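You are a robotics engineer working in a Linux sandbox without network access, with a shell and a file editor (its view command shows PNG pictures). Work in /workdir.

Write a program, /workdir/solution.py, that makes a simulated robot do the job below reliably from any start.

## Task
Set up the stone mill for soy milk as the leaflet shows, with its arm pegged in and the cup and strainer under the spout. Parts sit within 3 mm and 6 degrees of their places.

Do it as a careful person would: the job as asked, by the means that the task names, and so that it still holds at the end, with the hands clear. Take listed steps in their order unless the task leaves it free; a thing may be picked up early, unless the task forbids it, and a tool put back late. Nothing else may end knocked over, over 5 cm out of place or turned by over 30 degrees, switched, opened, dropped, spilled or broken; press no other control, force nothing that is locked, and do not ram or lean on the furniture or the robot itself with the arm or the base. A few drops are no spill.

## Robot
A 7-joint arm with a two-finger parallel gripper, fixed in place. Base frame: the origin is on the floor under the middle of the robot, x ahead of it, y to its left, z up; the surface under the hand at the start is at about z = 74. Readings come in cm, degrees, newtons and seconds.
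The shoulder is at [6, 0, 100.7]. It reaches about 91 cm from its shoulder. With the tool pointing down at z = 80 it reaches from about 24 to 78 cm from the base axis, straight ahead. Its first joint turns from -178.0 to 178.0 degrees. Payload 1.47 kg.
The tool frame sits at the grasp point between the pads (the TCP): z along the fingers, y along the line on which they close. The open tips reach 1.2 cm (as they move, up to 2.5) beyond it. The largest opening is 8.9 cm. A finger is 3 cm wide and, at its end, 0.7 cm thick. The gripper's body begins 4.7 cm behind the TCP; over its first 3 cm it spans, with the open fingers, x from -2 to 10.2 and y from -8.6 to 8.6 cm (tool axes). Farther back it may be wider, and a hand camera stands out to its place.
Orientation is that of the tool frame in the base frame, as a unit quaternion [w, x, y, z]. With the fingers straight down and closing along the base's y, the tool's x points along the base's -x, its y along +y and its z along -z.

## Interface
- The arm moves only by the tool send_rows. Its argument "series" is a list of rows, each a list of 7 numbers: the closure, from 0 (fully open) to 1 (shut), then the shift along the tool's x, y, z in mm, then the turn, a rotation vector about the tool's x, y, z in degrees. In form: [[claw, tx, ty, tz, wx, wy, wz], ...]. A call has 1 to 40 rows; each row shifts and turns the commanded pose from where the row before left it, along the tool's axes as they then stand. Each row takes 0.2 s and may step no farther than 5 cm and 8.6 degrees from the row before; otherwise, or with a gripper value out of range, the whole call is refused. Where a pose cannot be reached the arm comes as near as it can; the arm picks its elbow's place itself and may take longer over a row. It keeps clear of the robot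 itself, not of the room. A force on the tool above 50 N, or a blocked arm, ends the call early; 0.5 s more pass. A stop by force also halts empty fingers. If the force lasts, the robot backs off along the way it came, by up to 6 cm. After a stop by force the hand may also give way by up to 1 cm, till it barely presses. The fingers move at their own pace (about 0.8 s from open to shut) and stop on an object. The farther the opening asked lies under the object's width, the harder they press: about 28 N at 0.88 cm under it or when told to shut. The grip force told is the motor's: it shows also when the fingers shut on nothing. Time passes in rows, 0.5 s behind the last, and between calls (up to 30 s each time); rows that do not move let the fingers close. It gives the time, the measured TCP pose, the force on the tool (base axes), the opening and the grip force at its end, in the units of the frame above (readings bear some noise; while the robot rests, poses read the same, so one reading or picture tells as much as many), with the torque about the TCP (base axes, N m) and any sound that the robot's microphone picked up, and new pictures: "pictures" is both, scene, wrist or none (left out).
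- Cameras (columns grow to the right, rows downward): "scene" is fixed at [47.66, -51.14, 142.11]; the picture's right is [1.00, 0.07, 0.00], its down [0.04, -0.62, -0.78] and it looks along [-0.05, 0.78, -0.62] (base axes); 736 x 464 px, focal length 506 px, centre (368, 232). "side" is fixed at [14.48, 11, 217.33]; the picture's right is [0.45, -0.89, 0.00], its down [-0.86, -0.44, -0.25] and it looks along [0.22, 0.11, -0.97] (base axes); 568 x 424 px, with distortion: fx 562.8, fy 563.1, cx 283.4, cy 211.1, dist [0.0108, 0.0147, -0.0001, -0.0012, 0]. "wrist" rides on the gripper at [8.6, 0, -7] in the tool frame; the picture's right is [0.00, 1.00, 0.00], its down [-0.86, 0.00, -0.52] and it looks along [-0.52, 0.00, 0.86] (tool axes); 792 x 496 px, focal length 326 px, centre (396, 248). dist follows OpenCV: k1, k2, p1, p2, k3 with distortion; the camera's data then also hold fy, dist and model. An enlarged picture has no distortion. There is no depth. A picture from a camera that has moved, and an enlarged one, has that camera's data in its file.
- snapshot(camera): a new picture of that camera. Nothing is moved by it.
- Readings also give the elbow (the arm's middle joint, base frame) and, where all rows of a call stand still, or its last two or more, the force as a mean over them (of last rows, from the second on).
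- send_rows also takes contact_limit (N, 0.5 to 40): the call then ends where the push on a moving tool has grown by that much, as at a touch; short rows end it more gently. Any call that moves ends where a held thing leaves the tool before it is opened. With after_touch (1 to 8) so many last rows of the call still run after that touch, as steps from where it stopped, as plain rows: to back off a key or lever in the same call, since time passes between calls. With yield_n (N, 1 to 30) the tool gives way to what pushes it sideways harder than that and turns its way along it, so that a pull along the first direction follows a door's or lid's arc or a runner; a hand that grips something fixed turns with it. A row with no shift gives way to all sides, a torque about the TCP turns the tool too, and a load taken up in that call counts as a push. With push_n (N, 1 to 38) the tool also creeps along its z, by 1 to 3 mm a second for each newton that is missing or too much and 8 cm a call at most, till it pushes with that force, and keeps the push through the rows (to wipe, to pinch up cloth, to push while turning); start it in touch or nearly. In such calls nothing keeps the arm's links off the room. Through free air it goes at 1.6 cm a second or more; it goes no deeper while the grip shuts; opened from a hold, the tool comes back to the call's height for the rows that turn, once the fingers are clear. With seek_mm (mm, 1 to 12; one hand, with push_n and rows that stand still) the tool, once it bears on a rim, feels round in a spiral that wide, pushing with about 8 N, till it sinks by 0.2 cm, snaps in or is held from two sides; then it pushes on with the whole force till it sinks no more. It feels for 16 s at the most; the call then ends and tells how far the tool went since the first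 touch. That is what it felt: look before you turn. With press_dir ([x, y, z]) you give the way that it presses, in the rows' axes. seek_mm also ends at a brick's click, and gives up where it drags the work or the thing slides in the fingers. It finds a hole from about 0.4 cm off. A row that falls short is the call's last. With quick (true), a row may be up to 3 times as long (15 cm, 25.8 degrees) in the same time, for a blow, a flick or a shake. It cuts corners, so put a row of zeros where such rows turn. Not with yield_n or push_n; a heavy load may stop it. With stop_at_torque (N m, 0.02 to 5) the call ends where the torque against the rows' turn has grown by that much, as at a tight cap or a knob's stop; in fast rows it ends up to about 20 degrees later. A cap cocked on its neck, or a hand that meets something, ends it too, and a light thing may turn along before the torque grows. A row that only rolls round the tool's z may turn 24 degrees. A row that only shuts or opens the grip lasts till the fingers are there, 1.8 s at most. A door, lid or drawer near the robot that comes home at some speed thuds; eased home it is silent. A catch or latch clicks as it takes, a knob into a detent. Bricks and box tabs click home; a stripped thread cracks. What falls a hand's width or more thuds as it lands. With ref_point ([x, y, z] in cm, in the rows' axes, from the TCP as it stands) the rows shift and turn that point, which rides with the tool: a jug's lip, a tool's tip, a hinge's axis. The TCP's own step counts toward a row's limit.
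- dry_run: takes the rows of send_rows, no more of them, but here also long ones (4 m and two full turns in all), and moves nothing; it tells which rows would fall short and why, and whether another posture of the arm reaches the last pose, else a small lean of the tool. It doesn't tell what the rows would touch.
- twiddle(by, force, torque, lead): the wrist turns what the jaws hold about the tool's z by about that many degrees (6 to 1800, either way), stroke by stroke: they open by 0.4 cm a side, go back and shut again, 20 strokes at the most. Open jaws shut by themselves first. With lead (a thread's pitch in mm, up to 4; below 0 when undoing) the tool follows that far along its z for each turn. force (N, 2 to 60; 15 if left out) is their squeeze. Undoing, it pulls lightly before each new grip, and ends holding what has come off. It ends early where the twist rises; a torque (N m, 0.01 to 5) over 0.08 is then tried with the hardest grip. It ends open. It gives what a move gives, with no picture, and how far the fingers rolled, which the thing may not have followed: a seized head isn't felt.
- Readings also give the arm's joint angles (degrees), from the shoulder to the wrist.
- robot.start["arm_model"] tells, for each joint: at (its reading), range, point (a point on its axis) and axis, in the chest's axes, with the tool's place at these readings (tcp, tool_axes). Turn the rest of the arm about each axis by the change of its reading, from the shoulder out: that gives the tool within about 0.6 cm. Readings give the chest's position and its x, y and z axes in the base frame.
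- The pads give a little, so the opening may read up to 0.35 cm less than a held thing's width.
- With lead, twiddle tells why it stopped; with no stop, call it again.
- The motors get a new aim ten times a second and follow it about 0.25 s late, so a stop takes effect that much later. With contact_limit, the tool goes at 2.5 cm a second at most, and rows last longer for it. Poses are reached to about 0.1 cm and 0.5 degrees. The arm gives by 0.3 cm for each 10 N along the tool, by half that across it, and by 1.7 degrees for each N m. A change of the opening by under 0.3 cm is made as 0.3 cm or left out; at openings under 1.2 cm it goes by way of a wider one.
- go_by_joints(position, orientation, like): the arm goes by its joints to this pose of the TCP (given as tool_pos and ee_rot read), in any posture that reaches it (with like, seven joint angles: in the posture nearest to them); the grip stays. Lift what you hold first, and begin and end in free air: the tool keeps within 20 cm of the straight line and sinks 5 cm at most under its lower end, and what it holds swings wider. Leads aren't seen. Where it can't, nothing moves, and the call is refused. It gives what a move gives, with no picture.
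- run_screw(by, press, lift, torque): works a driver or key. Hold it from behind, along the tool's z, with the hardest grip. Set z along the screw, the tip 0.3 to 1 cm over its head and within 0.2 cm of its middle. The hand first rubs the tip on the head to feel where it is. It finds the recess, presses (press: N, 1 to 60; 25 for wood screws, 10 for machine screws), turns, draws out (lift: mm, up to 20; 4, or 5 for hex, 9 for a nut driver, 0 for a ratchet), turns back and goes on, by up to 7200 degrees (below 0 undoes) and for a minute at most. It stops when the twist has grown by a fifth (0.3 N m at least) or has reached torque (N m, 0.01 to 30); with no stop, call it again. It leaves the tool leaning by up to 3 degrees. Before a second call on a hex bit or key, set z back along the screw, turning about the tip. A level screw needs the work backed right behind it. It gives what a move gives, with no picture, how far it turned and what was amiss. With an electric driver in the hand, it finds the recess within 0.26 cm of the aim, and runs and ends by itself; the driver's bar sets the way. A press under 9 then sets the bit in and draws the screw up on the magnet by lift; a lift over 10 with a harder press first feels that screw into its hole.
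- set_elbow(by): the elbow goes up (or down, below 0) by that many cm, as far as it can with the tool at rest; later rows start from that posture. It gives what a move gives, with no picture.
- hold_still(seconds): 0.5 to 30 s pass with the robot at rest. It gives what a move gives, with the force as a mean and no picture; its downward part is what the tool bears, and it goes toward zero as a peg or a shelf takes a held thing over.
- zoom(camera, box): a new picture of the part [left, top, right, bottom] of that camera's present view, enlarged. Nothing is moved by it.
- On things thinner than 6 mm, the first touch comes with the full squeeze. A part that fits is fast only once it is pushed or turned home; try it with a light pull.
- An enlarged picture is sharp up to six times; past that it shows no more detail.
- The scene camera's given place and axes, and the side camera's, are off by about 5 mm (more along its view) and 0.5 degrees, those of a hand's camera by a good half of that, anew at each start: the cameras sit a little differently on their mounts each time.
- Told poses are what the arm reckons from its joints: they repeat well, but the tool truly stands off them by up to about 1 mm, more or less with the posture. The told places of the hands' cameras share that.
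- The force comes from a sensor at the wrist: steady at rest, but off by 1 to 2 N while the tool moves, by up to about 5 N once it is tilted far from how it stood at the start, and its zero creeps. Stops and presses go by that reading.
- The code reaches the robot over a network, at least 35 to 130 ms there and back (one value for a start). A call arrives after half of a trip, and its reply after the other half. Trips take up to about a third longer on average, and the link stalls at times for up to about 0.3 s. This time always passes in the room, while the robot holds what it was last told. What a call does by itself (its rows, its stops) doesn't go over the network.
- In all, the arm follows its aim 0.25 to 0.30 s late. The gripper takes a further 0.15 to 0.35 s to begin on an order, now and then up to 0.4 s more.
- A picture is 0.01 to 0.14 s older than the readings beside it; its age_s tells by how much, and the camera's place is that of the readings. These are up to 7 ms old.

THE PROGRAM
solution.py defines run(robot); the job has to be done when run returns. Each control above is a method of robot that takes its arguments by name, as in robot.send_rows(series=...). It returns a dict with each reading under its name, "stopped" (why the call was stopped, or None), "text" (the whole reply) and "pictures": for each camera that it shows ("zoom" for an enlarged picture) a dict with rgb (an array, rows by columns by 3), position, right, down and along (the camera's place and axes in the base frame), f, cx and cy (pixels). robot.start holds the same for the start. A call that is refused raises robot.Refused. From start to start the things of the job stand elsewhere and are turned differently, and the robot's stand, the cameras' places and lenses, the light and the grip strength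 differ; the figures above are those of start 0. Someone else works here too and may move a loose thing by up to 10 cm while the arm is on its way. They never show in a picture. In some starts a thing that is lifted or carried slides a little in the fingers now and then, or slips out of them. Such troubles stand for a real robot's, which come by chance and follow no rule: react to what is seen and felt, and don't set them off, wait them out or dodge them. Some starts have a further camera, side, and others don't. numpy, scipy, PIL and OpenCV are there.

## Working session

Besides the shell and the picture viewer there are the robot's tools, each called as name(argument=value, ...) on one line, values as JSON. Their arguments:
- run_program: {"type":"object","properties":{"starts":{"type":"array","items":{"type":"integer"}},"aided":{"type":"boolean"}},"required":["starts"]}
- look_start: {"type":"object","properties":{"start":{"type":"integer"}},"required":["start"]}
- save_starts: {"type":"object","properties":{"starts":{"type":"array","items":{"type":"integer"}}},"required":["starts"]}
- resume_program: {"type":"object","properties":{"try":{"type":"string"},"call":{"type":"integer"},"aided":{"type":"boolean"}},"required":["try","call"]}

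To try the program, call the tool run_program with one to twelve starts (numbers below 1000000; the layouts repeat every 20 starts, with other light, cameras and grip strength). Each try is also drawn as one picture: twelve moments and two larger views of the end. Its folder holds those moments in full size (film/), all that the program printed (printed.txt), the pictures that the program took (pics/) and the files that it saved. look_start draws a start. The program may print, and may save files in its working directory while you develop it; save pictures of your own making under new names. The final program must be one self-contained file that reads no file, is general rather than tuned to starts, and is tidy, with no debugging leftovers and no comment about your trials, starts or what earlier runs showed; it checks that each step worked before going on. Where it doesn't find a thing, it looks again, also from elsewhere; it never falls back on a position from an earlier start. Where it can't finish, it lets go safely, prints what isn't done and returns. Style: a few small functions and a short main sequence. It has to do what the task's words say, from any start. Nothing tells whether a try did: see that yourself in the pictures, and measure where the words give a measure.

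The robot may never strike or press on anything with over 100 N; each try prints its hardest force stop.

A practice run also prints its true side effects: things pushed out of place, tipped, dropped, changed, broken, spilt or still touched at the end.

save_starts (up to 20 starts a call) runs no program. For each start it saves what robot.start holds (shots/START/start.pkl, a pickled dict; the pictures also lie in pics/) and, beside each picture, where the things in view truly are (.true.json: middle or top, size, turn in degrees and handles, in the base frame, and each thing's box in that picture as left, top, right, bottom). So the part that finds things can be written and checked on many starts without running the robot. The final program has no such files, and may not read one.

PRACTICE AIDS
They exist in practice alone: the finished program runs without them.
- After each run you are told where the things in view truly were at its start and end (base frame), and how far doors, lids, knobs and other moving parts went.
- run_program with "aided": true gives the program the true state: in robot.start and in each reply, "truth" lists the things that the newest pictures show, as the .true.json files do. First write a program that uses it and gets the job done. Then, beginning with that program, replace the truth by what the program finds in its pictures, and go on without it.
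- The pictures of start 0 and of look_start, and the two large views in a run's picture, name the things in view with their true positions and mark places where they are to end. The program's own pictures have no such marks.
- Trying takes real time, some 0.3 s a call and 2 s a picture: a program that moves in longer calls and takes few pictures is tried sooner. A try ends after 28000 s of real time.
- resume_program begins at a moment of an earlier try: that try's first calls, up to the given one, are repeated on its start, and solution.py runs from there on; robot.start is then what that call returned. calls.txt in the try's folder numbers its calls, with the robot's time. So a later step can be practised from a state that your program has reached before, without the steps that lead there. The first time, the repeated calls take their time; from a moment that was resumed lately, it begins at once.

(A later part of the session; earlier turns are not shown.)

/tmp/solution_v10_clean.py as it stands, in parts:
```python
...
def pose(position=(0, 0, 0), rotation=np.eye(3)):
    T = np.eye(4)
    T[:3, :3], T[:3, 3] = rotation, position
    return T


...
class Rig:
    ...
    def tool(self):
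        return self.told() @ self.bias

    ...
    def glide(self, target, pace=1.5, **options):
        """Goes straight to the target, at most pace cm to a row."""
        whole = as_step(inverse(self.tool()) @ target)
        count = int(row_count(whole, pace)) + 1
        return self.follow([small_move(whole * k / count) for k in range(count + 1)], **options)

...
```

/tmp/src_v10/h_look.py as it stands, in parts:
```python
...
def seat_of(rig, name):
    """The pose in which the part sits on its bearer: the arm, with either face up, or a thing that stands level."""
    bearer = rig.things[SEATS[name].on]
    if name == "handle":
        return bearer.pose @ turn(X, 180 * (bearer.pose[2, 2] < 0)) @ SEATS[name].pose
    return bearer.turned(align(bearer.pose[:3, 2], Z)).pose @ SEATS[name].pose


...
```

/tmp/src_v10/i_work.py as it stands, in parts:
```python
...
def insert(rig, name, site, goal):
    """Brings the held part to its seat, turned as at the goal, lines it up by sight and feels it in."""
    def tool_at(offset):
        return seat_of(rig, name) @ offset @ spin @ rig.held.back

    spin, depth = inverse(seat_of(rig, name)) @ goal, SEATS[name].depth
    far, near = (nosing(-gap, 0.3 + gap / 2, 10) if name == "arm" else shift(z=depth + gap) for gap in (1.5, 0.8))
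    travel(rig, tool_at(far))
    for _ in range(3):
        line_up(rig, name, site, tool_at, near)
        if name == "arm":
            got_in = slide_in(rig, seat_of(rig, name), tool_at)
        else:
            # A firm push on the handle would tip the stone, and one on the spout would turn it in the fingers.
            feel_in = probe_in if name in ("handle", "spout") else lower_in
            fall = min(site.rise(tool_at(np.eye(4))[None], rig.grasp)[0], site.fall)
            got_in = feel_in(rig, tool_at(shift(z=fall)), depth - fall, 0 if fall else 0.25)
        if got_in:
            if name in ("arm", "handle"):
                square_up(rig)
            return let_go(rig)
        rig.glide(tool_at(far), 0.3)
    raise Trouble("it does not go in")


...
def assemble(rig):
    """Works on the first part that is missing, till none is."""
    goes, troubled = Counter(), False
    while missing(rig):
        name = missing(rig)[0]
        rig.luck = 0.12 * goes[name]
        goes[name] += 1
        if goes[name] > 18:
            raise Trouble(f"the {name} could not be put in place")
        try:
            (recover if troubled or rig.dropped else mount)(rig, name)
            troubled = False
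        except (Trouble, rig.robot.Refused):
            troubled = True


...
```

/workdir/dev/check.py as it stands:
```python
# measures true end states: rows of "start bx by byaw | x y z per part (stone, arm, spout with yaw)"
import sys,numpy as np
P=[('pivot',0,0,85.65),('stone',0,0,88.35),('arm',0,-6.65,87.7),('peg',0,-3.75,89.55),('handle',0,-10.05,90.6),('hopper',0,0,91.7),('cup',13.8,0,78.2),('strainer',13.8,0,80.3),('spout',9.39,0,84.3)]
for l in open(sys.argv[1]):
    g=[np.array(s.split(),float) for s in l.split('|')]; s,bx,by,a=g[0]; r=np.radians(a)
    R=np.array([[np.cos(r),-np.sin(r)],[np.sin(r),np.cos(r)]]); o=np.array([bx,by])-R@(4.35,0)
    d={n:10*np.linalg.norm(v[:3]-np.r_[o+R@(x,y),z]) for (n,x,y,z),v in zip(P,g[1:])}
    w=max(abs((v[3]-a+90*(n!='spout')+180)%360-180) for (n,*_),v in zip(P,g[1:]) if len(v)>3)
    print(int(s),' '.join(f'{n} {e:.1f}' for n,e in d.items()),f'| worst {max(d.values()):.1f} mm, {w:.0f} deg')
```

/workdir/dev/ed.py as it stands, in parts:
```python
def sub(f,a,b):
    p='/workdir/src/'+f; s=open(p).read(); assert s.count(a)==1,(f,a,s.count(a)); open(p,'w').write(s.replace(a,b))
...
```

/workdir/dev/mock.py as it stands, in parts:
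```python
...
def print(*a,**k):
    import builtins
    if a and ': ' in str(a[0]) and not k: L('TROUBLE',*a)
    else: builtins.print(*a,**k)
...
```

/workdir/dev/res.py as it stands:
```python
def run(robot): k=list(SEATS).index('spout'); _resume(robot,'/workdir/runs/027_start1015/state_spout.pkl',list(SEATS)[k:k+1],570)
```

```bash
cd /workdir; cat /tmp/r031.txt | head -14; python3 dev/check.py /tmp/r031.txt; cat dev/build.py; cat dev/trace.py | head -120; cat dev/res.sh
```

```text
2000 48.8 34.7 77|47.8 30.5 85.6|47.8 30.6 88.3 -13|54.3 29.1 87.7 -13|51.5 29.8 89.5|57.7 28.3 90.6|47.9 30.6 91.7|51.0 44.0 78.2|51.1 44.1 80.3|49.8 39.6 84.3 77
2002 44.7 32.1 63|42.6 28.3 85.6|42.6 28.3 88.3 -28|48.5 25.3 87.7 -27|45.9 26.7 89.5|51.6 23.8 90.6|42.6 28.4 91.7|49.1 40.4 78.2|49.1 40.5 80.3|46.9 36.6 84.3 62
2003 40.3 -1.1 -162|44.5 0.2 85.6|44.6 0.1 88.3 107|42.5 6.5 87.7 109|43.6 3.7 89.5|41.3 9.8 90.6|44.6 0.1 91.7|31.4 -4.0 78.2|31.3 -4.0 80.3|35.6 -2.6 84.3 -162
2005 52.2 -7.3 3|47.9 -7.4 85.6|47.9 -7.4 88.3 -87|48.2 -14.0 87.7 -88|48.1 -11.1 89.5|48.3 -17.5 90.6|47.8 -7.5 91.7|61.5 -6.8 78.2|61.6 -6.8 80.3|57.1 -7.0 84.3 3
2007 43.3 43.1 35|39.7 40.6 85.6|39.7 40.6 88.3 -55|43.5 35.1 87.7 -56|41.8 37.4 89.5|45.4 32.3 90.6|39.6 40.6 91.7|51.0 48.5 78.2|51.1 48.6 80.3|47.5 46.0 84.3 35
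2009 53.0 37.9 27|49.2 36.0 85.6|49.2 36.1 88.3 -63|52.2 30.2 87.7 -63|50.9 32.8 89.5|53.7 27.1 90.6|49.3 36.1 91.7|61.4 42.3 78.2|61.5 42.3 80.3|57.5 40.3 84.3 28
2011 40.9 35.2 -115|42.8 39.2 85.6|42.9 39.2 88.3 155|36.9 42.0 87.7 155|39.5 40.9 89.5|33.8 43.4 90.6|42.9 39.1 91.7|37.0 26.7 78.2|36.9 26.7 80.3|38.7 30.6 84.3 -115
2014 49.5 3.5 20|45.4 2.0 85.6|45.4 2.1 88.3 -70|47.7 -4.1 87.7 -70|46.7 -1.3 89.5|49.0 -7.4 90.6|45.4 2.1 91.7|58.4 6.7 78.2|58.5 6.7 80.3|54.4 5.2 84.3 20
2015 51.1 6.9 15|46.9 5.8 85.6|46.9 5.8 88.3 -75|48.7 -0.6 87.7 -74|47.8 2.2 89.5|49.6 -4.0 90.6|46.9 5.8 91.7|60.1 9.4 78.2|60.2 9.3 80.3|55.9 8.2 84.3 16
2017 52.8 39.6 -104|53.9 43.9 85.6|54.0 43.9 88.3 167|47.5 45.4 87.7 167|50.3 44.8 89.5|44.2 46.2 90.6|53.9 43.8 91.7|50.6 30.4 78.2|50.7 30.4 80.3|51.5 34.8 84.3 -104
2018 44.8 36.3 -153|48.8 38.2 85.6|48.8 38.2 88.3 117|45.9 44.1 87.7 116|47.2 41.5 89.5|44.3 47.1 90.6|48.9 38.2 91.7|36.4 32.0 78.2|36.4 32.0 80.3|40.4 34.1 84.3 -154
2019 44.8 39.8 -165|49.0 40.9 85.6|48.9 40.8 88.3 105|47.2 47.2 87.7 105|47.9 44.4 89.5|46.3 50.5 90.6|48.9 40.7 91.7|35.6 37.4 78.2|35.6 37.5 80.3|39.9 38.6 84.3 -165
2000 pivot 0.7 stone 1.5 arm 1.3 peg 1.9 handle 1.3 hopper 1.6 cup 1.2 strainer 2.6 spout 1.3 | worst 2.6 mm, 0 deg
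2002 pivot 1.5 stone 1.5 arm 1.8 peg 2.5 handle 1.6 hopper 2.2 cup 1.6 strainer 1.1 spout 0.9 | worst 2.5 mm, 1 deg
2003 pivot 0.9 stone 2.2 arm 1.4 peg 3.4 handle 0.3 hopper 2.2 cup 0.9 strainer 0.2 spout 1.1 | worst 3.4 mm, 1 deg
2005 pivot 1.4 stone 1.4 arm 1.7 peg 1.9 handle 1.0 hopper 0.6 cup 1.4 strainer 0.4 spout 1.4 | worst 1.9 mm, 1 deg
2007 pivot 0.6 stone 0.6 arm 0.8 peg 1.7 handle 1.2 hopper 1.4 cup 0.5 strainer 1.0 spout 0.7 | worst 1.7 mm, 1 deg
2009 pivot 1.2 stone 2.0 arm 2.1 peg 2.3 handle 1.3 hopper 2.5 cup 1.1 strainer 1.4 spout 1.1 | worst 2.5 mm, 1 deg
2011 pivot 1.0 stone 1.8 arm 1.9 peg 2.4 handle 1.7 hopper 1.7 cup 1.1 strainer 0.6 spout 0.8 | worst 2.4 mm, 0 deg
2014 pivot 0.5 stone 1.0 arm 1.4 peg 2.2 handle 1.5 hopper 0.9 cup 0.4 strainer 1.2 spout 1.7 | worst 2.2 mm, 0 deg
2015 pivot 0.6 stone 0.6 arm 0.9 peg 1.0 handle 1.2 hopper 0.3 cup 1.4 strainer 0.5 spout 0.7 | worst 1.4 mm, 1 deg
2017 pivot 1.1 stone 1.7 arm 1.0 peg 1.2 handle 1.1 hopper 0.5 cup 0.9 strainer 1.9 spout 1.2 | worst 1.9 mm, 1 deg
2018 pivot 1.5 stone 1.5 arm 2.6 peg 2.6 handle 2.3 hopper 2.4 cup 0.2 strainer 0.2 spout 1.3 | worst 2.6 mm, 1 deg
2019 pivot 0.6 stone 1.7 arm 1.7 peg 2.0 handle 1.7 hopper 2.5 cup 0.9 strainer 1.6 spout 1.1 | worst 2.5 mm, 0 deg
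import sys,glob
src=''.join(open(f).read() for f in sorted(glob.glob('/workdir/src/*.py')))
if len(sys.argv)>1:
    for f in sys.argv[1:]: src+='\n\n'+open(f'/workdir/dev/{f}.py').read()
compile(src,'solution.py','exec')
open('/workdir/solution.py','w').write(src); print(src.count('\n'),'lines')
import os,builtins,dis,types
os.makedirs('/tmp/b',exist_ok=True); os.chdir('/tmp/b'); G={}; code=compile(src,'solution.py','exec'); exec(code,G)
def walk(c):
    for i in dis.get_instructions(c):
        if i.opname=='LOAD_GLOBAL' and i.argval not in G and not hasattr(builtins,i.argval): print('UNDEFINED',i.argval,c.co_name)
    for k in c.co_consts:
        if isinstance(k,types.CodeType): walk(k)
walk(code)
# ---- dev tracing (not part of the final program)
import time as _t, pickle as _p, traceback as _tb
_cap=[1300]; _log=open('log.txt','w'); _t0=_t.time(); _R=[None]; _n=[0]; _depth=[0]; _last=[None]
def L(*a):
    print(f'{_t.time()-_t0:5.0f} c{_n[0]}'+' '*_depth[0],*a,file=_log,flush=True)
def _f(v,d=2): return '['+' '.join(f'{x:.{d}f}' for x in np.ravel(v))+']'
def _st(T): s=as_step(T); return _f(s[:3]*10,1)+'mm'+_f(np.degrees(s[3:]),1)
_SH={'stone mill basin':'basin','brass pivot':'pivot','top millstone':'stone','mill arm':'arm','locking peg':'peg','mill handle':'handle','bean hopper':'hopper','soy milk cup':'cup','pulp strainer':'strainer','bamboo spout':'spout'}
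_truth={}
class _Robot:
    def __init__(s,r): s.r=r; s.start=r.start; s.Refused=r.Refused; _truth.update({_SH.get(t['name'],t['name']):t for t in r.start.get('truth') or ()})
    def __getattr__(s,k):
        def call(**kw):
            _n[0]+=1
            if _n[0]>_cap[0]: raise RuntimeError('dev cap on calls')
            try: out=getattr(s.r,k)(**kw)
            except s.r.Refused as e: _n[0]-=1; L('REFUSED',k,str(e)[:200]); raise
            for t in out.get('truth') or ():
                n=_SH.get(t['name'],t['name']); o=_truth.get(n); _truth[n]=t
                if o and n in SHAPES and n!=_R[0].held_name and (np.linalg.norm(np.subtract(o['centre'],t['centre']))>.35 or abs(o['tilt']-t['tilt'])>4): L('TRUTH MOVED',n,o['centre'],o['tilt'],'->',t['centre'],t['tilt'])
            if out.get('stopped') or 'seek_mm' in kw or any(w in out.get('text','') for w in('sound','heard','click','thud')): L('!',k,*[a for a in kw if a not in('series','like','position','orientation','press_dir')],'|',*[l[:75]+' |' for l in out['text'].split('\n') if not any(l.startswith(x) for x in('clock','tool_pos','ee_rot','joint','elbow','chest','wrist_t','grip_'))])
            return out
        return call
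_View=View.__init__
def _vi(s,picture,*a,**k):
    _View(s,picture,*a,**k); s.rgb=picture['rgb']; s.pic=picture; s.call=_n[0]
View.__init__=_vi
def _save(tag,views,body,others):
    for k,v in enumerate(views):
        im=(255*(v.rgb/255.)**.7).astype(np.uint8).copy()
        for p in v.project(v.visible_edges(body,others)[:,:3]): cv2.circle(im,(int(p[0]*16),int(p[1]*16)),20,(255,0,255),-1,cv2.LINE_AA,4)
        cv2.imwrite(f'o{v.call:03d}_{tag}.jpg',im[...,::-1])
def _name(b): return [k for k,v in SHAPES.items() if v is b.shape][0]
def _wrap(name,after=None,show=lambda a:[x for x in a if isinstance(x,str)]):
    f=globals()[name]
    def g(*a,**k):
        L(name,*show(a)); _depth[0]+=1
        try: r=f(*a,**k)
        finally: _depth[0]-=1
        if after: after(r,*a)
        return r
    globals()[name]=g
_bo=borne_out
def borne_out(body,views,others):
    r=_bo(body,views,others); n=_name(body); t=_truth.get(n)
    L('seen',n,r,f'col {presence(body,views,others):.2f} edge {edge_support(body,views,others,power=0):.2f}',_f(body.centre),f'tilt {angle(body.pose[:3,2],Z):.1f} yaw {heading_of(body.pose[:3,0]):.1f}',(f"| truth{_f(t['centre'],1)} {t['tilt']} {t['yaw']}" if t else ''))
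    _save(n,views,body,others)
    _p.dump(dict(name=n,pose=body.pose,views=[(dict(v.pic,rgb=cv2.imencode('.png',v.rgb)[1]),v.hand[0].shape.width) for v in views],mounting=_R[0].mounting,white=_R[0].white,others=[(_name(b),b.pose) for b in others]),open(f'v{_n[0]:03d}_{n}.pkl','wb'))
    return r
_hs=hand_shape
def hand_shape(w): s=_hs(w); s.width=w; return s
_find=find
def find(name,*a):
    r=_find(name,*a); L('find',name,f'{r[0]:.2f}',_f(r[1].centre,1) if r[1] else None); return r
_pl=plan
def plan(rig,name,*sites):
    r=_pl(rig,name,*sites); L('plan',name,len(sites),f'{r[0]:.2f}',*((f'g {r[1].cost:.2f} w {r[1].width} gap {r[1].gap} tilt {angle((r[2][0]@r[1].tool)[:3,2],-Z):.0f} beta {angle(r[1].tool[:3,2],-Z):.0f} at',_f(r[1].tool[:3,3])) if r[1] else ())); return r
Trouble.__init__=lambda s,m:L('TROUBLE',m)
_gl=Rig.glide
def _glide(s,target,pace=1.5,**o):
    r=_gl(s,target,pace,**o)
    if pace<.55 or not r: L('glide',r,'miss',_f((s.tool()-target)[:3,3]*10,1),_f(np.degrees(as_step(s.tool()@inverse(target))[3:]),1),'F',_f(s.reading['wrist_force'],1))
    return r
Rig.glide=_glide
_gr=Rig.grip
def _grip(s,w): _gr(s,w); L('grip',round(w,2),'->',s.reading['grip_width'],s.reading['grip_force'],'F',_f(s.reading['wrist_force'],1))
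Rig.grip=_grip
_mh=measure_held
def measure_held(rig):
    a=rig.held; _mh(rig); d=rig.held.pose@a.back; L('held moved',_f((rig.held.centre-a.centre)*10,1),_f(np.degrees(as_step(d)[3:]),1),'w',rig.reading['grip_width'])
_ms=refit_bearer
def refit_bearer(rig,name,v):
    a=seat_of(rig,name); r=_ms(rig,name,v); L('seat moved',_st(inverse(a)@seat_of(rig,name))); return r
_sw=Rig.swing
def _swing(s,q):
    a=s.posture()
    try: r=_sw(s,q)
    except s.robot.Refused: L('  from',_f(np.degrees(a),0),'to',_f(np.degrees(q),0)); raise
    if abs(s.posture()-q).max()>.2: L('swing off: from',_f(np.degrees(a),0),'asked',_f(np.degrees(q),0),'got',_f(np.degrees(s.posture()),0),'HELD' if s.held else '')
    return r
Rig.swing=_swing
_is=is_seated
def is_seated(rig,name):
    r=_is(rig,name); g=misfit(rig,name)
    if g[0]<3: L('seated',name,r,_f(g),f'swivel {swivel_of(rig):.2f}' if name in('arm','handle') else '',_f(apply(inverse(seat_of(rig,name)),rig.things[name].centre)-SHAPES[name].centre))
    return r
_mo=mount
_seen=set()
def mount(rig,name):
    if name in _seen: return _mo(rig,name)
    _seen.add(name); _p.dump(dict(call=_n[0],mounted=rig.mounted,claw=rig.claw,bias=rig.bias,mounting=rig.mounting,white=rig.white,table=rig.table,things={k:b.pose for k,b in rig.things.items()},lens={k:v for k,v in rig.robot.start['pictures']['wrist'].items()},start={k:rig.robot.start[k] for k in('arm_model','chest position','chest axes')}),open(f'state_{name}.pkl','wb'))
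    L('=====',name); return _mo(rig,name)
for _k in('draw_out','take_hold','adjust','square_up','insert','park','set_down','make_room','drag','slide_in','probe_in','search','survey_parts','survey_mill','recover'): _wrap(_k)
_wrap('survey_room',lambda r,rig:L('mounting',_st(rig.mounting),'basin',_f(rig.things['basin'].pose[:3,3])))
_Ri=Rig.__init__
def _ri(s,r): _Ri(s,r); _R[0]=s
Rig.__init__=_ri
_run=run
def run(robot):
    try: _run(_Robot(robot))
    except Exception: L(_tb.format_exc()); print(_tb.format_exc()[-600:])
    import resource; L('end',_R[0].reading['clock'],'cpu',round(_t.process_time()),'MB',resource.getrusage(0).ru_maxrss//1000)

def _resume(robot,path,names,dropped=0):
    st=_p.load(open(path,'rb')); robot=_Robot(robot); robot.start=dict(robot.start,**st['start'],pictures={'wrist':st['lens']}); _n[0]=st['call']
    rig=Rig(robot); rig.reading=robot.hold_still(seconds=.5)
    for k in('claw','bias','mounting','white','table','mounted'): setattr(rig,k,st[k])
    rig.things={k:Body(SHAPES[k],T) for k,T in st['things'].items()}
    if dropped:
        n=names[0]; _n[0]=dropped; rig.claw=1.; rig.held_name=rig.dropped=n; del rig.things[n]
        rig.held=Body(SHAPES[n],inverse(rig.tool())@pose(rig.tool()[:3,3]-SHAPES[n].centre-2*Z)); rig.unload()
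    try:
        global missing
        _m=missing; missing=lambda rig:[n for n in _m(rig) if n in names or list(SEATS).index(n)<list(SEATS).index(names[0])]
        assemble(rig)
        if names[-1]=='spout': survey_mill(rig); L(rig.mounted)
        stand_clear(rig)
    except Exception: L(_tb.format_exc()); print(_tb.format_exc()[-600:])
#!/bin/bash
# usage: res.sh rundir first_part [n parts]  -> builds a resume solution and prints the call number
cd /workdir
echo "def run(robot): k=list(SEATS).index('$2'); _resume(robot,'/workdir/runs/$1/state_$2.pkl',list(SEATS)[k:k+${3:-9}],${4:-0})" > dev/res.py
python3 dev/build.py trace res
python3 -c "import pickle;print('call',pickle.load(open('/workdir/runs/$1/state_$2.pkl','rb'))['call'])"
```

```bash
cd /workdir; cat > /tmp/e11.py <<'E'
import sys; sys.path.insert(0,'/workdir/dev')
from ed import *
sub('i_work.py','''        if got_in:
            if name in ("arm", "handle"):
''','''        if got_in:
            if name == "stone":
                # The stone has play on the pivot, and the arm, as it slides home, pushes it back by this much.
                rig.glide(pose(0.15 * seat_of(rig, name)[:3, 0]) @ rig.tool(), 0.08, contact_limit=6)
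            if name in ("arm", "handle"):
''')
sub('i_work.py','''        except (Trouble, rig.robot.Refused):
            troubled = True
''','''        except (Trouble, rig.robot.Refused) as trouble:
            print(f"Trouble with the {name}: {trouble}.")
            troubled = True
''')
E
python3 /tmp/e11.py; diff -r /tmp/src_v10 src; python3 dev/build.py trace; grep -n "def inspect" -A32 src/h_look.py
```

```text
diff -r /tmp/src_v10/i_work.py src/i_work.py
188a189,191
>             if name == "stone":
>                 # The stone has play on the pivot, and the arm, as it slides home, pushes it back by this much.
>                 rig.glide(pose(0.15 * seat_of(rig, name)[:3, 0]) @ rig.tool(), 0.08, contact_limit=6)
366c369,370
<         except (Trouble, rig.robot.Refused):
---
>         except (Trouble, rig.robot.Refused) as trouble:
>             print(f"Trouble with the {name}: {trouble}.")
2039 lines
237:def inspect(rig, name):
238-    """Measures a part closely from two sides, starting from where it is thought to be; says whether it is there."""
239-    for _ in range(2):
240-        aim = rig.things[name]
241-        at_seat = has_bearer(rig, name) and misfit(rig, name)[0] < 2
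242-        radius, distance = max(aim.shape.radius + 2, 6 * at_seat), 17 + 1.2 * aim.shape.radius
243-        views = views_of(rig, aim.centre, radius, distance, 2, name=name)
244-        body = measured(rig, name, views, at_seat)
245-        if not identified(body, views, rig.others(name)):
246-            return False
247-        rig.things[name] = body
248-        if np.linalg.norm(body.centre - aim.centre) < 2:
249-            break
250-    if name in ("arm", "peg") and "stone" in rig.mounted:
251-        follow_tip(rig, name)
252-    if at_seat:
253-        refit_bearer(rig, name, views)
254-    return True
255-
256-
257-def search(rig, name):
258-    """Looks for a part round where it was last, on its mat, then all over the table."""
259-    homes = [mat for mat in HOMES if name in HOMES[mat]]
260-    areas = [rig.things[key].centre for key in (name, *homes) if key in rig.things]
261-    for centre in areas + list(apply(rig.table, [(x, y, 0) for y in (-18, 12) for x in (0, -36, 36)])):
262-        with suppress(Trouble):
263-            if survey_parts(rig, [name], centre, 0.7) and inspect(rig, name):
264-                return
265-        rig.things.pop(name, None)
266-    raise Trouble("it is not found")
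267-
268-
269-def follow_basin(rig, views):
```

run_program(starts=[3001,3002,3003,3004,3006,3008,3009,3010,3012,3013,3016,3018], aided=true)

```text
start 3001: the program ran to its end; ended at 813 s after 461 calls; force stops 0; side effects: none; picture: runs/033_start3001/film.png
truly, at the start (base frame, cm): stone mill basin middle [43.9, -13.3, 79.9], turned -153.0 degrees; brass pivot middle [49.4, 28.4, 75.4], turned 37.0 degrees; top millstone middle [47.3, 13.4, 77.3], turned 156.0 degrees; mill arm middle [38.7, 27.5, 75.7], turned 50.0 degrees; locking peg middle [30.8, 8.0, 76.2], turned 31.0 degrees; mill handle middle [29.2, 16.6, 78.6], turned 48.0 degrees; bean hopper middle [52.4, -33.7, 76.3], turned 140.0 degrees; soy milk cup middle [47.1, -48.5, 77.6], turned 7.0 degrees; pulp strainer middle [33.3, -52.0, 76.7], turned 162.0 degrees; bamboo spout middle [34.4, -35.3, 76.2], turned -143.0 degrees; green draining board middle [38.3, -42.2, 74.5], turned -90.0 degrees
truly, at the end (base frame, cm): stone mill basin middle [44.0, -13.3, 79.9], turned -153.0 degrees; brass pivot middle [47.8, -11.3, 85.6], turned -19.0 degrees; top millstone middle [47.8, -11.4, 88.3], turned 117.0 degrees; mill arm middle [44.8, -5.5, 87.7], turned 117.0 degrees; locking peg middle [46.2, -8.1, 89.5], turned 0.0 degrees; mill handle middle [43.2, -2.5, 90.6], turned 29.0 degrees; bean hopper middle [47.9, -11.4, 91.7], turned -139.0 degrees; soy milk cup middle [35.7, -17.7, 78.2], turned 34.0 degrees; pulp strainer middle [35.7, -17.7, 80.3], turned 55.0 degrees; bamboo spout middle [39.5, -15.6, 84.3], turned -153.0 degrees; green draining board middle [37.3, 18.7, 75.2], turned -103.0 degrees
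The mill is set up.

start 3002: the program ran to its end; ended at 1977 s after 1058 calls; force stops 0; side effects: mill pivot on the floor; picture: runs/033_start3002/film.png
truly, at the start (base frame, cm): stone mill basin middle [44.7, 32.1, 79.9], turned 63.0 degrees; brass pivot middle [28.1, 63.5, 74.6], turned 50.0 degrees; top millstone middle [30.3, 49.9, 77.5], turned -141.0 degrees; mill arm middle [17.7, 47.2, 75.7], turned -103.0 degrees; locking peg middle [19.1, 63.0, 76.2], turned -8.0 degrees; mill handle middle [31.8, 61.8, 75.4], turned 130.0 degrees; bean hopper middle [59.2, 18.0, 77.4], turned 84.0 degrees; soy milk cup middle [75.1, 10.4, 77.6], turned -83.0 degrees; pulp strainer middle [61.6, 1.5, 76.7], turned 59.0 degrees; bamboo spout middle [55.7, 9.4, 76.2], turned -6.0 degrees; green draining board middle [24.4, 51.6, 75.2], turned -51.0 degrees
truly, at the end (base frame, cm): stone mill basin middle [44.7, 32.1, 79.9], turned 63.0 degrees; brass pivot middle [47.4, -7.8, 0.6], turned -82.0 degrees; top millstone middle [30.3, 49.9, 77.5], turned -141.0 degrees; mill arm middle [17.7, 47.2, 75.7], turned -103.0 degrees; locking peg middle [19.1, 63.0, 76.2], turned -8.0 degrees; mill handle middle [31.8, 61.8, 75.4], turned 130.0 degrees; bean hopper middle [59.2, 18.0, 77.4], turned 84.0 degrees; soy milk cup middle [75.1, 10.4, 77.6], turned -83.0 degrees; pulp strainer middle [61.6, 1.5, 76.7], turned 59.0 degrees; bamboo spout middle [55.7, 9.4, 76.2], turned -6.0 degrees; green draining board middle [66.3, 8.8, 74.5], turned -41.0 degrees
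Trouble with the pivot: it has slipped out.
Trouble with the pivot: it is not found.
Trouble with the pivot: it is not found.
Trouble with the pivot: it is not found.
Trouble with the pivot: it is not found.
Trouble with the pivot: it is not found.
Trouble with the pivot: it is not found.
Trouble with the pivot: it is not found.
Trouble with the pivot: it is not found.
Stopped: Trouble('the pivot could not be put in place').
Not seen in place: pivot, stone, arm, peg, handle, hopper, cup, strainer, spout.

start 3003: the program ran to its end; ended at 785 s after 467 calls; force stops 0; side effects: none; picture: runs/033_start3003/film.png
truly, at the start (base frame, cm): stone mill basin middle [40.3, -1.1, 79.9], turned -162.0 degrees; brass pivot middle [32.2, 29.9, 76.4], turned 18.0 degrees; top millstone middle [48.7, 19.3, 77.5], turned -175.0 degrees; mill arm middle [49.3, 28.1, 75.5], turned -5.0 degrees; locking peg middle [48.9, 33.1, 76.2], turned 91.0 degrees; mill handle middle [34.2, 36.6, 78.6], turned 57.0 degrees; bean hopper middle [42.2, -25.9, 77.4], turned 110.0 degrees; soy milk cup middle [49.8, -42.1, 77.2], turned 81.0 degrees; pulp strainer middle [29.5, -40.8, 76.7], turned 137.0 degrees; bamboo spout middle [30.2, -22.9, 76.2], turned 59.0 degrees; green draining board middle [38.8, -34.3, 74.5], turned -89.0 degrees
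truly, at the end (base frame, cm): stone mill basin middle [40.3, -1.1, 79.9], turned -162.0 degrees; brass pivot middle [44.5, 0.3, 85.6], turned -18.0 degrees; top millstone middle [44.5, 0.2, 88.3], turned 108.0 degrees; mill arm middle [42.4, 6.5, 87.7], turned 108.0 degrees; locking peg middle [43.3, 3.7, 89.5], turned 94.0 degrees; mill handle middle [41.3, 9.7, 90.6], turned 29.0 degrees; bean hopper middle [44.5, 0.1, 91.7], turned 143.0 degrees; soy milk cup middle [31.4, -4.0, 78.2], turned -38.0 degrees; pulp strainer middle [31.5, -3.9, 80.3], turned -10.0 degrees; bamboo spout middle [35.5, -2.6, 84.3], turned -163.0 degrees; green draining board middle [38.7, 25.4, 75.2], turned -92.0 degrees; stone mill leaflet middle [75.4, -1.4, 87.3], turned -76.0 degrees
The mill is set up.

start 3004: the program ran to its end; ended at 1645 s after 712 calls; force stops 0; side effects: none; picture: runs/033_start3004/film.png
truly, at the start (base frame, cm): stone mill basin middle [54.6, 4.5, 79.9], turned -101.0 degrees; brass pivot middle [40.8, 47.7, 76.4], turned -24.0 degrees; top millstone middle [53.1, 30.7, 77.5], turned -96.0 degrees; mill arm middle [39.6, 38.9, 76.3], turned -107.0 degrees; locking peg middle [35.1, 31.0, 75.6], turned -169.0 degrees; mill handle middle [43.5, 27.6, 78.6], turned 119.0 degrees; bean hopper middle [50.5, -19.7, 77.4], turned -49.0 degrees; soy milk cup middle [52.7, -32.0, 77.6], turned -40.0 degrees; pulp strainer middle [38.5, -34.3, 76.7], turned -159.0 degrees; bamboo spout middle [35.3, -19.0, 76.2], turned 52.0 degrees; green draining board middle [44.3, -25.5, 74.5], turned -85.0 degrees
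truly, at the end (base frame, cm): stone mill basin middle [54.6, 4.5, 79.9], turned -101.0 degrees; brass pivot middle [55.5, 8.8, 85.6], turned -65.0 degrees; top millstone middle [55.6, 8.8, 88.3], turned 169.0 degrees; mill arm middle [49.1, 10.0, 87.7], turned 169.0 degrees; locking peg middle [35.1, 31.0, 75.6], turned -169.0 degrees; mill handle middle [43.5, 27.6, 78.6], turned 119.0 degrees; bean hopper middle [50.5, -19.7, 77.4], turned -49.0 degrees; soy milk cup middle [52.7, -32.0, 77.6], turned -40.0 degrees; pulp strainer middle [38.5, -34.3, 76.7], turned -159.0 degrees; bamboo spout middle [35.3, -19.0, 76.2], turned 52.0 degrees; green draining board middle [42.0, 36.9, 75.2], turned -77.0 degrees; stone mill leaflet middle [82.6, 9.3, 87.3], turned -90.0 degrees; green draining board middle [44.3, -25.5, 74.5], turned -85.0 degrees
Trouble with the arm: it has moved.
Trouble with the arm: it has slipped out.
Trouble with the arm: it has slipped out.
Trouble with the arm: it has slipped out.
Trouble with the arm: it does not go in.
Stopped: Trouble('the arm could not be put in place').
Not seen in place: arm, peg, handle, hopper, cup, strainer, spout.

start 3006: the program ran to its end; ended at 1122 s after 641 calls; force stops 0; side effects: none; picture: runs/033_start3006/film.png
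truly, at the start (base frame, cm): stone mill basin middle [42.8, 38.9, 79.9], turned -148.0 degrees; brass pivot middle [10.4, 56.4, 76.4], turned 20.0 degrees; top millstone middle [19.8, 57.4, 77.5], turned -132.0 degrees; mill arm middle [8.6, 64.5, 75.7], turned -155.0 degrees; locking peg middle [23.5, 51.2, 76.2], turned -158.0 degrees; mill handle middle [-2.7, 64.5, 75.1], turned -139.0 degrees; bean hopper middle [54.8, 23.7, 77.4], turned 109.0 degrees; soy milk cup middle [61.8, 11.3, 77.6], turned -112.0 degrees; pulp strainer middle [52.4, 4.4, 76.7], turned -20.0 degrees; bamboo spout middle [44.4, 13.0, 76.2], turned 77.0 degrees
truly, at the end (base frame, cm): stone mill basin middle [42.8, 38.9, 79.9], turned -148.0 degrees; brass pivot middle [46.5, 41.2, 85.6], turned -28.0 degrees; top millstone middle [46.4, 41.3, 88.3], turned 122.0 degrees; mill arm middle [42.8, 47.1, 87.7], turned 122.0 degrees; locking peg middle [44.4, 44.5, 89.5], turned 130.0 degrees; mill handle middle [40.9, 50.1, 90.6], turned 111.0 degrees; bean hopper middle [46.4, 41.3, 91.7], turned 124.0 degrees; soy milk cup middle [34.9, 33.9, 78.2], turned 174.0 degrees; pulp strainer middle [34.8, 33.9, 80.3], turned -49.0 degrees; bamboo spout middle [38.6, 36.2, 84.3], turned -147.0 degrees; green draining board middle [54.4, 15.0, 74.5], turned -41.0 degrees
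Trouble with the cup: it has moved.
The mill is set up.

start 3008: the program ran to its end; ended at 830 s after 488 calls; force stops 0; side effects: none; picture: runs/033_start3008/film.png
truly, at the start (base frame, cm): stone mill basin middle [44.9, -3.1, 79.9], turned -175.0 degrees; brass pivot middle [51.0, 28.7, 76.4], turned 88.0 degrees; top millstone middle [46.3, 20.8, 77.5], turned -91.0 degrees; mill arm middle [40.4, 30.5, 75.7], turned 8.0 degrees; locking peg middle [39.5, 18.0, 74.6], turned 98.0 degrees; mill handle middle [40.0, 41.5, 78.6], turned -127.0 degrees; bean hopper middle [53.5, -19.0, 77.4], turned -68.0 degrees; soy milk cup middle [53.7, -40.4, 77.3], turned 107.0 degrees; pulp strainer middle [37.9, -36.5, 76.7], turned 172.0 degrees; bamboo spout middle [36.1, -19.7, 76.2], turned -45.0 degrees; green draining board middle [44.8, -28.0, 74.5], turned -88.0 degrees
truly, at the end (base frame, cm): stone mill basin middle [44.9, -3.1, 79.9], turned -175.0 degrees; brass pivot middle [49.2, -2.6, 85.6], turned 47.0 degrees; top millstone middle [49.2, -2.6, 88.3], turned 95.0 degrees; mill arm middle [48.6, 4.0, 87.7], turned 95.0 degrees; locking peg middle [48.9, 1.0, 89.5], turned -145.0 degrees; mill handle middle [48.2, 7.4, 90.6], turned -167.0 degrees; bean hopper middle [49.1, -2.5, 91.7], turned -63.0 degrees; soy milk cup middle [35.6, -3.9, 78.2], turned -70.0 degrees; pulp strainer middle [35.5, -3.9, 80.3], turned 118.0 degrees; bamboo spout middle [39.8, -3.6, 84.3], turned -175.0 degrees; green draining board middle [44.8, -28.0, 74.5], turned -88.0 degrees
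The mill is set up.

start 3009: the program ran to its end; ended at 827 s after 461 calls; force stops 0; side effects: none; picture: runs/033_start3009/film.png
truly, at the start (base frame, cm): stone mill basin middle [53.0, 37.9, 79.9], turned 27.0 degrees; brass pivot middle [8.3, 53.6, 75.4], turned 28.0 degrees; top millstone middle [29.2, 42.9, 77.5], turned -70.0 degrees; mill arm middle [15.8, 47.4, 75.7], turned -6.0 degrees; locking peg middle [18.7, 63.2, 75.6], turned -33.0 degrees; mill handle middle [22.8, 61.1, 78.6], turned -33.0 degrees; bean hopper middle [62.7, 21.4, 77.4], turned 57.0 degrees; soy milk cup middle [73.2, 13.4, 77.6], turned 116.0 degrees; pulp strainer middle [62.1, 5.5, 76.7], turned 28.0 degrees; bamboo spout middle [71.3, 0.0, 75.9], turned -134.0 degrees
truly, at the end (base frame, cm): stone mill basin middle [53.0, 37.9, 79.9], turned 27.0 degrees; brass pivot middle [49.2, 36.0, 85.6], turned -22.0 degrees; top millstone middle [49.1, 36.0, 88.3], turned -63.0 degrees; mill arm middle [52.1, 30.1, 87.7], turned -63.0 degrees; locking peg middle [50.8, 32.6, 89.5], turned -166.0 degrees; mill handle middle [53.7, 27.1, 90.6], turned -79.0 degrees; bean hopper middle [49.2, 36.0, 91.7], turned 70.0 degrees; soy milk cup middle [61.4, 42.2, 78.2], turned 127.0 degrees; pulp strainer middle [61.3, 42.3, 80.3], turned 56.0 degrees; bamboo spout middle [57.5, 40.2, 84.3], turned 28.0 degrees; green draining board middle [23.2, 52.6, 75.2], turned -47.0 degrees; stone mill leaflet middle [66.0, 65.1, 87.3], turned -40.0 degrees
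The mill is set up.

start 3010: the program ran to its end; ended at 1187 s after 629 calls; force stops 0; side effects: none; picture: runs/033_start3010/film.png
truly, at the start (base frame, cm): stone mill basin middle [49.6, 48.3, 79.9], turned 28.0 degrees; brass pivot middle [13.2, 57.0, 76.4], turned -84.0 degrees; top millstone middle [30.8, 63.9, 77.5], turned -134.0 degrees; mill arm middle [15.7, 60.9, 76.2], turned -31.0 degrees; locking peg middle [20.1, 74.9, 75.6], turned -30.0 degrees; mill handle middle [29.2, 74.1, 75.1], turned -36.0 degrees; bean hopper middle [56.1, 28.6, 76.4], turned -27.0 degrees; soy milk cup middle [68.6, 20.4, 77.6], turned 124.0 degrees; pulp strainer middle [67.5, 10.2, 76.7], turned -37.0 degrees; bamboo spout middle [59.7, 13.1, 76.2], turned 21.0 degrees
truly, at the end (base frame, cm): stone mill basin middle [49.6, 48.3, 79.9], turned 28.0 degrees; brass pivot middle [45.7, 46.2, 85.6], turned -122.0 degrees; top millstone middle [45.8, 46.2, 88.3], turned -62.0 degrees; mill arm middle [48.8, 40.3, 87.7], turned -62.0 degrees; locking peg middle [47.5, 43.0, 89.5], turned -138.0 degrees; mill handle middle [50.5, 37.4, 90.6], turned 103.0 degrees; bean hopper middle [45.7, 46.2, 91.7], turned -154.0 degrees; soy milk cup middle [57.8, 52.7, 78.2], turned 114.0 degrees; pulp strainer middle [57.8, 52.7, 80.3], turned -52.0 degrees; bamboo spout middle [54.1, 50.7, 84.3], turned 28.0 degrees; green draining board middle [20.8, 62.3, 75.2], turned -39.0 degrees; stone mill leaflet middle [68.0, 68.3, 87.3], turned -43.0 degrees
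Trouble with the peg: its seat has moved.
Trouble with the peg: its seat has moved.
The mill is set up.

start 3012: the program ran to its end; ended at 907 s after 528 calls; force stops 0; side effects: none; picture: runs/033_start3012/film.png
truly, at the start (base frame, cm): stone mill basin middle [34.7, 35.9, 79.9], turned -79.0 degrees; brass pivot middle [7.3, 50.2, 76.4], turned -72.0 degrees; top millstone middle [17.9, 55.8, 77.5], turned -132.0 degrees; mill arm middle [-6.3, 63.5, 74.7], turned 77.0 degrees; locking peg middle [5.9, 54.9, 75.6], turned 164.0 degrees; mill handle middle [19.9, 42.1, 75.1], turned 56.0 degrees; bean hopper middle [52.6, 19.9, 77.4], turned -46.0 degrees; soy milk cup middle [65.9, 18.9, 77.2], turned 18.0 degrees; pulp strainer middle [60.1, 6.8, 76.7], turned -14.0 degrees; bamboo spout middle [50.9, 7.5, 76.2], turned -133.0 degrees; green draining board middle [55.9, 12.3, 74.5], turned -36.0 degrees
truly, at the end (base frame, cm): stone mill basin middle [34.7, 35.9, 79.9], turned -79.0 degrees; brass pivot middle [33.9, 40.2, 85.6], turned -110.0 degrees; top millstone middle [34.0, 40.2, 88.3], turned -168.0 degrees; mill arm middle [27.5, 38.9, 87.7], turned -169.0 degrees; locking peg middle [30.3, 39.4, 89.5], turned 106.0 degrees; mill handle middle [24.0, 38.3, 90.6], turned -82.0 degrees; bean hopper middle [33.9, 40.2, 91.7], turned -20.0 degrees; soy milk cup middle [36.5, 26.5, 78.2], turned 45.0 degrees; pulp strainer middle [36.6, 26.5, 80.3], turned -41.0 degrees; bamboo spout middle [35.7, 30.9, 84.3], turned -78.0 degrees; green draining board middle [11.8, 56.5, 75.2], turned -42.0 degrees
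Trouble with the strainer: it has moved.
The mill is set up.

start 3013: the program ran to its end; ended at 923 s after 527 calls; force stops 0; side effects: none; picture: runs/033_start3013/film.png
truly, at the start (base frame, cm): stone mill basin middle [44.5, 44.5, 79.9], turned 25.0 degrees; brass pivot middle [9.8, 54.6, 76.4], turned 34.0 degrees; top millstone middle [24.9, 56.1, 77.5], turned -142.0 degrees; mill arm middle [12.1, 66.3, 75.7], turned -71.0 degrees; locking peg middle [20.5, 69.9, 75.6], turned 82.0 degrees; mill handle middle [15.8, 58.1, 78.6], turned 41.0 degrees; bean hopper middle [66.3, 23.3, 77.4], turned 180.0 degrees; soy milk cup middle [76.6, 16.4, 77.2], turned -82.0 degrees; pulp strainer middle [58.9, 6.5, 76.7], turned 70.0 degrees; bamboo spout middle [57.3, 26.8, 76.2], turned -139.0 degrees; green draining board middle [19.1, 57.9, 75.2], turned -52.0 degrees
truly, at the end (base frame, cm): stone mill basin middle [44.5, 44.5, 79.9], turned 25.0 degrees; brass pivot middle [40.6, 42.7, 85.6], turned -5.0 degrees; top millstone middle [40.6, 42.8, 88.3], turned -65.0 degrees; mill arm middle [43.4, 36.7, 87.7], turned -66.0 degrees; locking peg middle [42.2, 39.3, 89.5], turned -155.0 degrees; mill handle middle [44.8, 33.5, 90.6], turned 9.0 degrees; bean hopper middle [40.5, 42.8, 91.7], turned -155.0 degrees; soy milk cup middle [53.0, 48.4, 78.2], turned -27.0 degrees; pulp strainer middle [53.1, 48.4, 80.3], turned 50.0 degrees; bamboo spout middle [49.0, 46.6, 84.3], turned 25.0 degrees; green draining board middle [62.1, 15.8, 74.5], turned -48.0 degrees; stone mill leaflet middle [72.5, 58.0, 87.3], turned -44.0 degrees
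The mill is set up.

start 3016: the program ran to its end; ended at 766 s after 452 calls; force stops 0; side effects: none; picture: runs/033_start3016/film.png
truly, at the start (base frame, cm): stone mill basin middle [52.9, 37.8, 79.9], turned -54.0 degrees; brass pivot middle [28.7, 45.9, 76.4], turned -178.0 degrees; top millstone middle [36.4, 53.6, 77.5], turned 28.0 degrees; mill arm middle [19.1, 47.3, 75.7], turned 138.0 degrees; locking peg middle [17.8, 58.3, 75.6], turned 79.0 degrees; mill handle middle [27.3, 61.4, 78.6], turned -80.0 degrees; bean hopper middle [69.3, 21.1, 77.4], turned -3.0 degrees; soy milk cup middle [77.8, 12.2, 77.6], turned -31.0 degrees; pulp strainer middle [70.1, 2.2, 76.7], turned -48.0 degrees; bamboo spout middle [60.1, 9.1, 76.2], turned -100.0 degrees
truly, at the end (base frame, cm): stone mill basin middle [52.9, 37.8, 79.9], turned -54.0 degrees; brass pivot middle [50.3, 41.3, 85.6], turned 155.0 degrees; top millstone middle [50.2, 41.3, 88.3], turned -144.0 degrees; mill arm middle [44.8, 37.4, 87.7], turned -144.0 degrees; locking peg middle [47.2, 39.1, 89.5], turned -173.0 degrees; mill handle middle [42.0, 35.3, 90.6], turned -105.0 degrees; bean hopper middle [50.3, 41.3, 91.7], turned 17.0 degrees; soy milk cup middle [58.5, 30.1, 78.2], turned 51.0 degrees; pulp strainer middle [58.5, 30.2, 80.3], turned -72.0 degrees; bamboo spout middle [55.8, 33.8, 84.3], turned -54.0 degrees; green draining board middle [25.6, 52.9, 75.2], turned -37.0 degrees
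The mill is set up.

start 3018: the program ran to its end; ended at 846 s after 489 calls; force stops 0; side effects: none; picture: runs/033_start3018/film.png
truly, at the start (base frame, cm): stone mill basin middle [44.8, 36.3, 79.9], turned -153.0 degrees; brass pivot middle [12.3, 58.1, 76.4], turned 138.0 degrees; top millstone middle [28.6, 56.3, 77.5], turned -51.0 degrees; mill arm middle [21.8, 72.0, 74.7], turned -36.0 degrees; locking peg middle [15.4, 52.5, 75.6], turned -130.0 degrees; mill handle middle [31.4, 48.2, 75.1], turned -116.0 degrees; bean hopper middle [58.1, 20.5, 77.4], turned -21.0 degrees; soy milk cup middle [69.9, 9.0, 77.6], turned 32.0 degrees; pulp strainer middle [59.0, 3.9, 76.7], turned 168.0 degrees; bamboo spout middle [50.8, 16.9, 76.2], turned 121.0 degrees; green draining board middle [63.6, 13.6, 74.5], turned -56.0 degrees
truly, at the end (base frame, cm): stone mill basin middle [44.8, 36.3, 79.9], turned -153.0 degrees; brass pivot middle [48.7, 38.3, 85.6], turned 104.0 degrees; top millstone middle [48.8, 38.3, 88.3], turned 117.0 degrees; mill arm middle [45.7, 44.2, 87.7], turned 118.0 degrees; locking peg middle [47.1, 41.6, 89.5], turned 56.0 degrees; mill handle middle [44.2, 47.2, 90.6], turned -137.0 degrees; bean hopper middle [48.8, 38.3, 91.7], turned 7.0 degrees; soy milk cup middle [36.5, 32.1, 78.2], turned -17.0 degrees; pulp strainer middle [36.4, 32.1, 80.3], turned 136.0 degrees; bamboo spout middle [40.4, 34.0, 84.3], turned -153.0 degrees; green draining board middle [18.2, 56.4, 75.2], turned -41.0 degrees
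The mill is set up.
```

```bash
cd /workdir; sed -n '/===== pivot/,$p' runs/033_start3002/log.txt | head -90 | cut -c1-230
```

```text
  323 c44 ===== pivot
  359 c51 seen pivot True col 0.91 edge 0.91 [28.26 63.43 74.59] tilt 89.6 yaw 49.7 | truth[28.1 63.5 74.6] 90 50.0
  375 c51 plan pivot 2 30.00
  383 c51 plan pivot 1 30.00
  383 c51 make_room pivot
  392 c51  plan pivot 1 30.00
  400 c51  plan pivot 1 30.00
  400 c51  drag pivot
  409 c52   grip 0 -> 0.0 21.7 F [-0.2 -0.3 -0.2]
  421 c57   glide True miss [0.2 -0.3 -1.4] [-0.1 -0.0 0.0] F [0.1 0.2 -0.2]
  430 c58   TRUTH MOVED pivot [28.1, 63.5, 74.6] 90 -> [30.3, 64.2, 74.6] 90
  434 c59   glide True miss [0.8 -0.8 -3.6] [-0.2 -0.2 -0.1] F [0.1 0.0 -0.2]
  436 c60 glide True miss [0.4 0.7 0.9] [0.0 0.0 0.0] F [0.2 0.0 0.3]
  457 c69 find pivot 1.62 [30.5 64.0 74.5]
  457 c69 seen pivot True col 0.90 edge 0.84 [30.53 64.00 74.54] tilt 89.7 yaw 49.9 | truth[30.4 64.1 74.6] 90 -130.0
  471 c76 seen pivot True col 0.92 edge 0.93 [30.52 64.02 74.54] tilt 89.6 yaw 50.0 | truth[30.4 64.1 74.6] 90 -130.0
  473 c76 plan pivot 2 6.34 g 3.16 w 1.2 gap 0.45 tilt 0 beta 90 at [2.20 0.00 3.32]
  474 c76 plan pivot 1 3.07 g 2.64 w 1.2 gap 0.45 tilt 0 beta 90 at [2.20 0.00 0.12]
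  474 c76 park pivot
  477 c76  plan pivot 2 3.56 g 2.64 w 1.2 gap 0.45 tilt 0 beta 90 at [2.20 0.00 0.12]
  481 c76  plan pivot 2 5.16 g 2.00 w 1.2 gap 0.8 tilt 0 beta 90 at [2.05 0.00 -0.52]
  481 c76  take_hold pivot
  489 c77   grip 2.1 -> 2.08 0.0 F [0.0 -0.3 -0.5]
  494 c81   seen pivot True col 0.92 edge 0.93 [30.51 64.01 74.55] tilt 89.6 yaw 140.0 | truth[30.4 64.1 74.6] 90 -130.0
  496 c82   glide True miss [-0.2 0.3 -0.3] [-0.0 -0.0 0.2] F [0.2 0.0 -0.2]
  497 c83   glide True miss [-0.0 0.2 0.0] [-0.0 -0.0 0.2] F [0.5 0.0 0.0]
  499 c84   glide True miss [-0.0 0.2 0.1] [-0.0 -0.0 -0.3] F [0.2 0.0 0.1]
  501 c85   grip 0 -> 1.15 27.7 F [0.1 0.1 0.1]
  501 c85   draw_out
  501 c85  set_down
  504 c86   glide True miss [0.1 -0.2 -0.3] [-0.1 0.0 -0.0] F [0.2 0.1 -0.3]
  528 c90   swing off: from [66 54 9 57 -8 70 -66] asked [27 50 6 63 -6 68 -32] got [35 50 -7 63 6 67 -38] HELD
  547 c92   swing off: from [35 50 -7 63 6 67 -38] asked [-11 47 4 68 -3 65 2] got [6 49 -23 68 19 67 -9] HELD
  551 c93   swing off: from [6 49 -23 68 19 67 -9] asked [-11 51 4 71 -4 58 2] got [6 53 -24 71 22 60 -11] HELD
  558 c95   seen pivot True col 0.56 edge 0.79 [70.18 -9.60 75.78] tilt 86.6 yaw -8.1 | truth[70.9 -9.7 76.6] 97 80.0
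  559 c95   held moved [-8.7 0.0 9.9] [0.0 -3.8 -0.2] w 1.15
  563 c96   glide True miss [0.4 0.4 0.4] [0.0 0.0 -0.1] F [0.2 -0.2 -0.1]
  569 c97   glide True miss [-0.3 0.2 -0.9] [0.0 0.0 -0.1] F [0.3 0.0 -0.2]
  572 c98   grip 2.1 -> 2.05 0.0 F [0.3 0.0 0.0]
  595 c108 seen pivot True col 0.89 edge 0.85 [71.74 -9.73 74.60] tilt 89.7 yaw -16.2 | truth[71.6 -9.7 74.6] 90 82.0
  605 c108 plan pivot 2 4.90 g 2.00 w 1.2 gap 0.8 tilt 0 beta 90 at [2.05 0.00 3.32]
  605 c108 take_hold pivot
  609 c109  grip 2.8 -> 2.76 0.1 F [0.6 -0.3 -0.1]
  617 c114  seen pivot True col 0.90 edge 0.89 [71.74 -9.72 74.60] tilt 90.2 yaw -8.8 | truth[71.6 -9.7 74.6] 90 82.0
  619 c115  glide True miss [0.0 0.0 0.0] [-0.1 0.1 -0.1] F [0.6 -0.1 0.0]
  622 c116  glide True miss [-0.2 0.2 -0.1] [0.2 -0.3 0.2] F [0.4 -0.4 -0.3]
  623 c117  glide True miss [-0.1 0.2 -0.4] [0.2 -0.3 0.3] F [0.6 -0.1 0.0]
  625 c118  grip 0 -> 1.15 27.7 F [0.5 -0.1 0.1]
  625 c118  draw_out
  625 c118 insert pivot
  627 c119  glide True miss [0.0 -0.2 0.2] [0.0 0.0 0.0] F [0.2 -0.1 -0.1]
  638 c121  ! send_rows | wrist_force: [0.4, 0.2, -0.2] | heard: thud, thud | stopped in row 9: the held thing left the tool; the commanded pose is now t |
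  639 c122  ! hold_still seconds | wrist_force: [0.4, 0.0, -0.1] | mean force: [0.34, 0.1, -0.12] | heard: thud |
  639 c122  TROUBLE it has slipped out
  639 c122 recover pivot
  639 c122  search pivot
  639 c122   survey_parts
  660 c132    find pivot 0.88 [60.7 17.4 75.7]
  684 c141   find pivot 0.51 [59.6 16.8 75.6]
  684 c141   seen pivot False col -0.03 edge 0.40 [60.63 17.60 75.42] tilt 77.2 yaw -29.5 | truth[47.4 -7.8 0.6] 90 -82.0
  684 c141   survey_parts
  710 c150    find pivot 1.06 [45.5 22.2 86.8]
  729 c157   find pivot 0.00 None
  729 c157   seen pivot False col -0.99 edge 0.31 [45.86 22.86 85.63] tilt 79.1 yaw -142.3 | truth[47.4 -7.8 0.6] 90 -82.0
  730 c157   survey_parts
  749 c165    find pivot 1.13 [57.6 10.1 75.5]
  770 c173   find pivot 0.75 [56.3 8.1 75.7]
  770 c173   seen pivot True col -0.61 edge 0.57 [57.61 9.92 75.07] tilt 95.7 yaw 84.2 | truth[47.4 -7.8 0.6] 90 -82.0
  770 c173   survey_parts
  794 c182    find pivot 0.83 [19.2 62.9 77.0]
  812 c191   seen pivot True col -0.14 edge 0.72 [19.23 62.87 77.11] tilt 0.6 yaw 0.0 | truth[47.4 -7.8 0.6] 90 -82.0
  812 c191   survey_parts
  831 c200    find pivot 0.93 [53.8 9.2 76.4]
  854 c209   find pivot 0.77 [57.2 10.1 75.6]
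  855 c209   seen pivot False col -0.15 edge 0.46 [53.13 8.70 75.68] tilt 17.3 yaw 3.9 | truth[47.4 -7.8 0.6] 90 -82.0
  855 c209   survey_parts
  877 c219    find pivot 0.72 [64.7 67.2 93.9]
  886 c226   seen pivot True col -0.99 edge 0.68 [65.21 67.44 93.01] tilt 27.7 yaw -6.5 | truth[47.4 -7.8 0.6] 90 -82.0
  886 c226   survey_parts
  900 c235    find pivot 0.39 [29.5 60.2 76.5]
  900 c235   survey_parts
  912 c243    find pivot 0.00 None
  912 c243   TROUBLE it is not found
  912 c243 recover pivot
  912 c243  survey_mill
  932 c257   seen basin True col 0.77 edge 0.61 [44.83 32.03 79.91] tilt 0.0 yaw 62.5 | truth[44.7 32.1 79.9] 0 63.0
  932 c257  survey_parts
  952 c265   find stone 1.42 [30.5 49.8 77.5]
  975 c265   find arm 1.61 [17.9 47.1 75.6]
  985 c265   find handle 1.96 [32.1 61.9 75.3]
```

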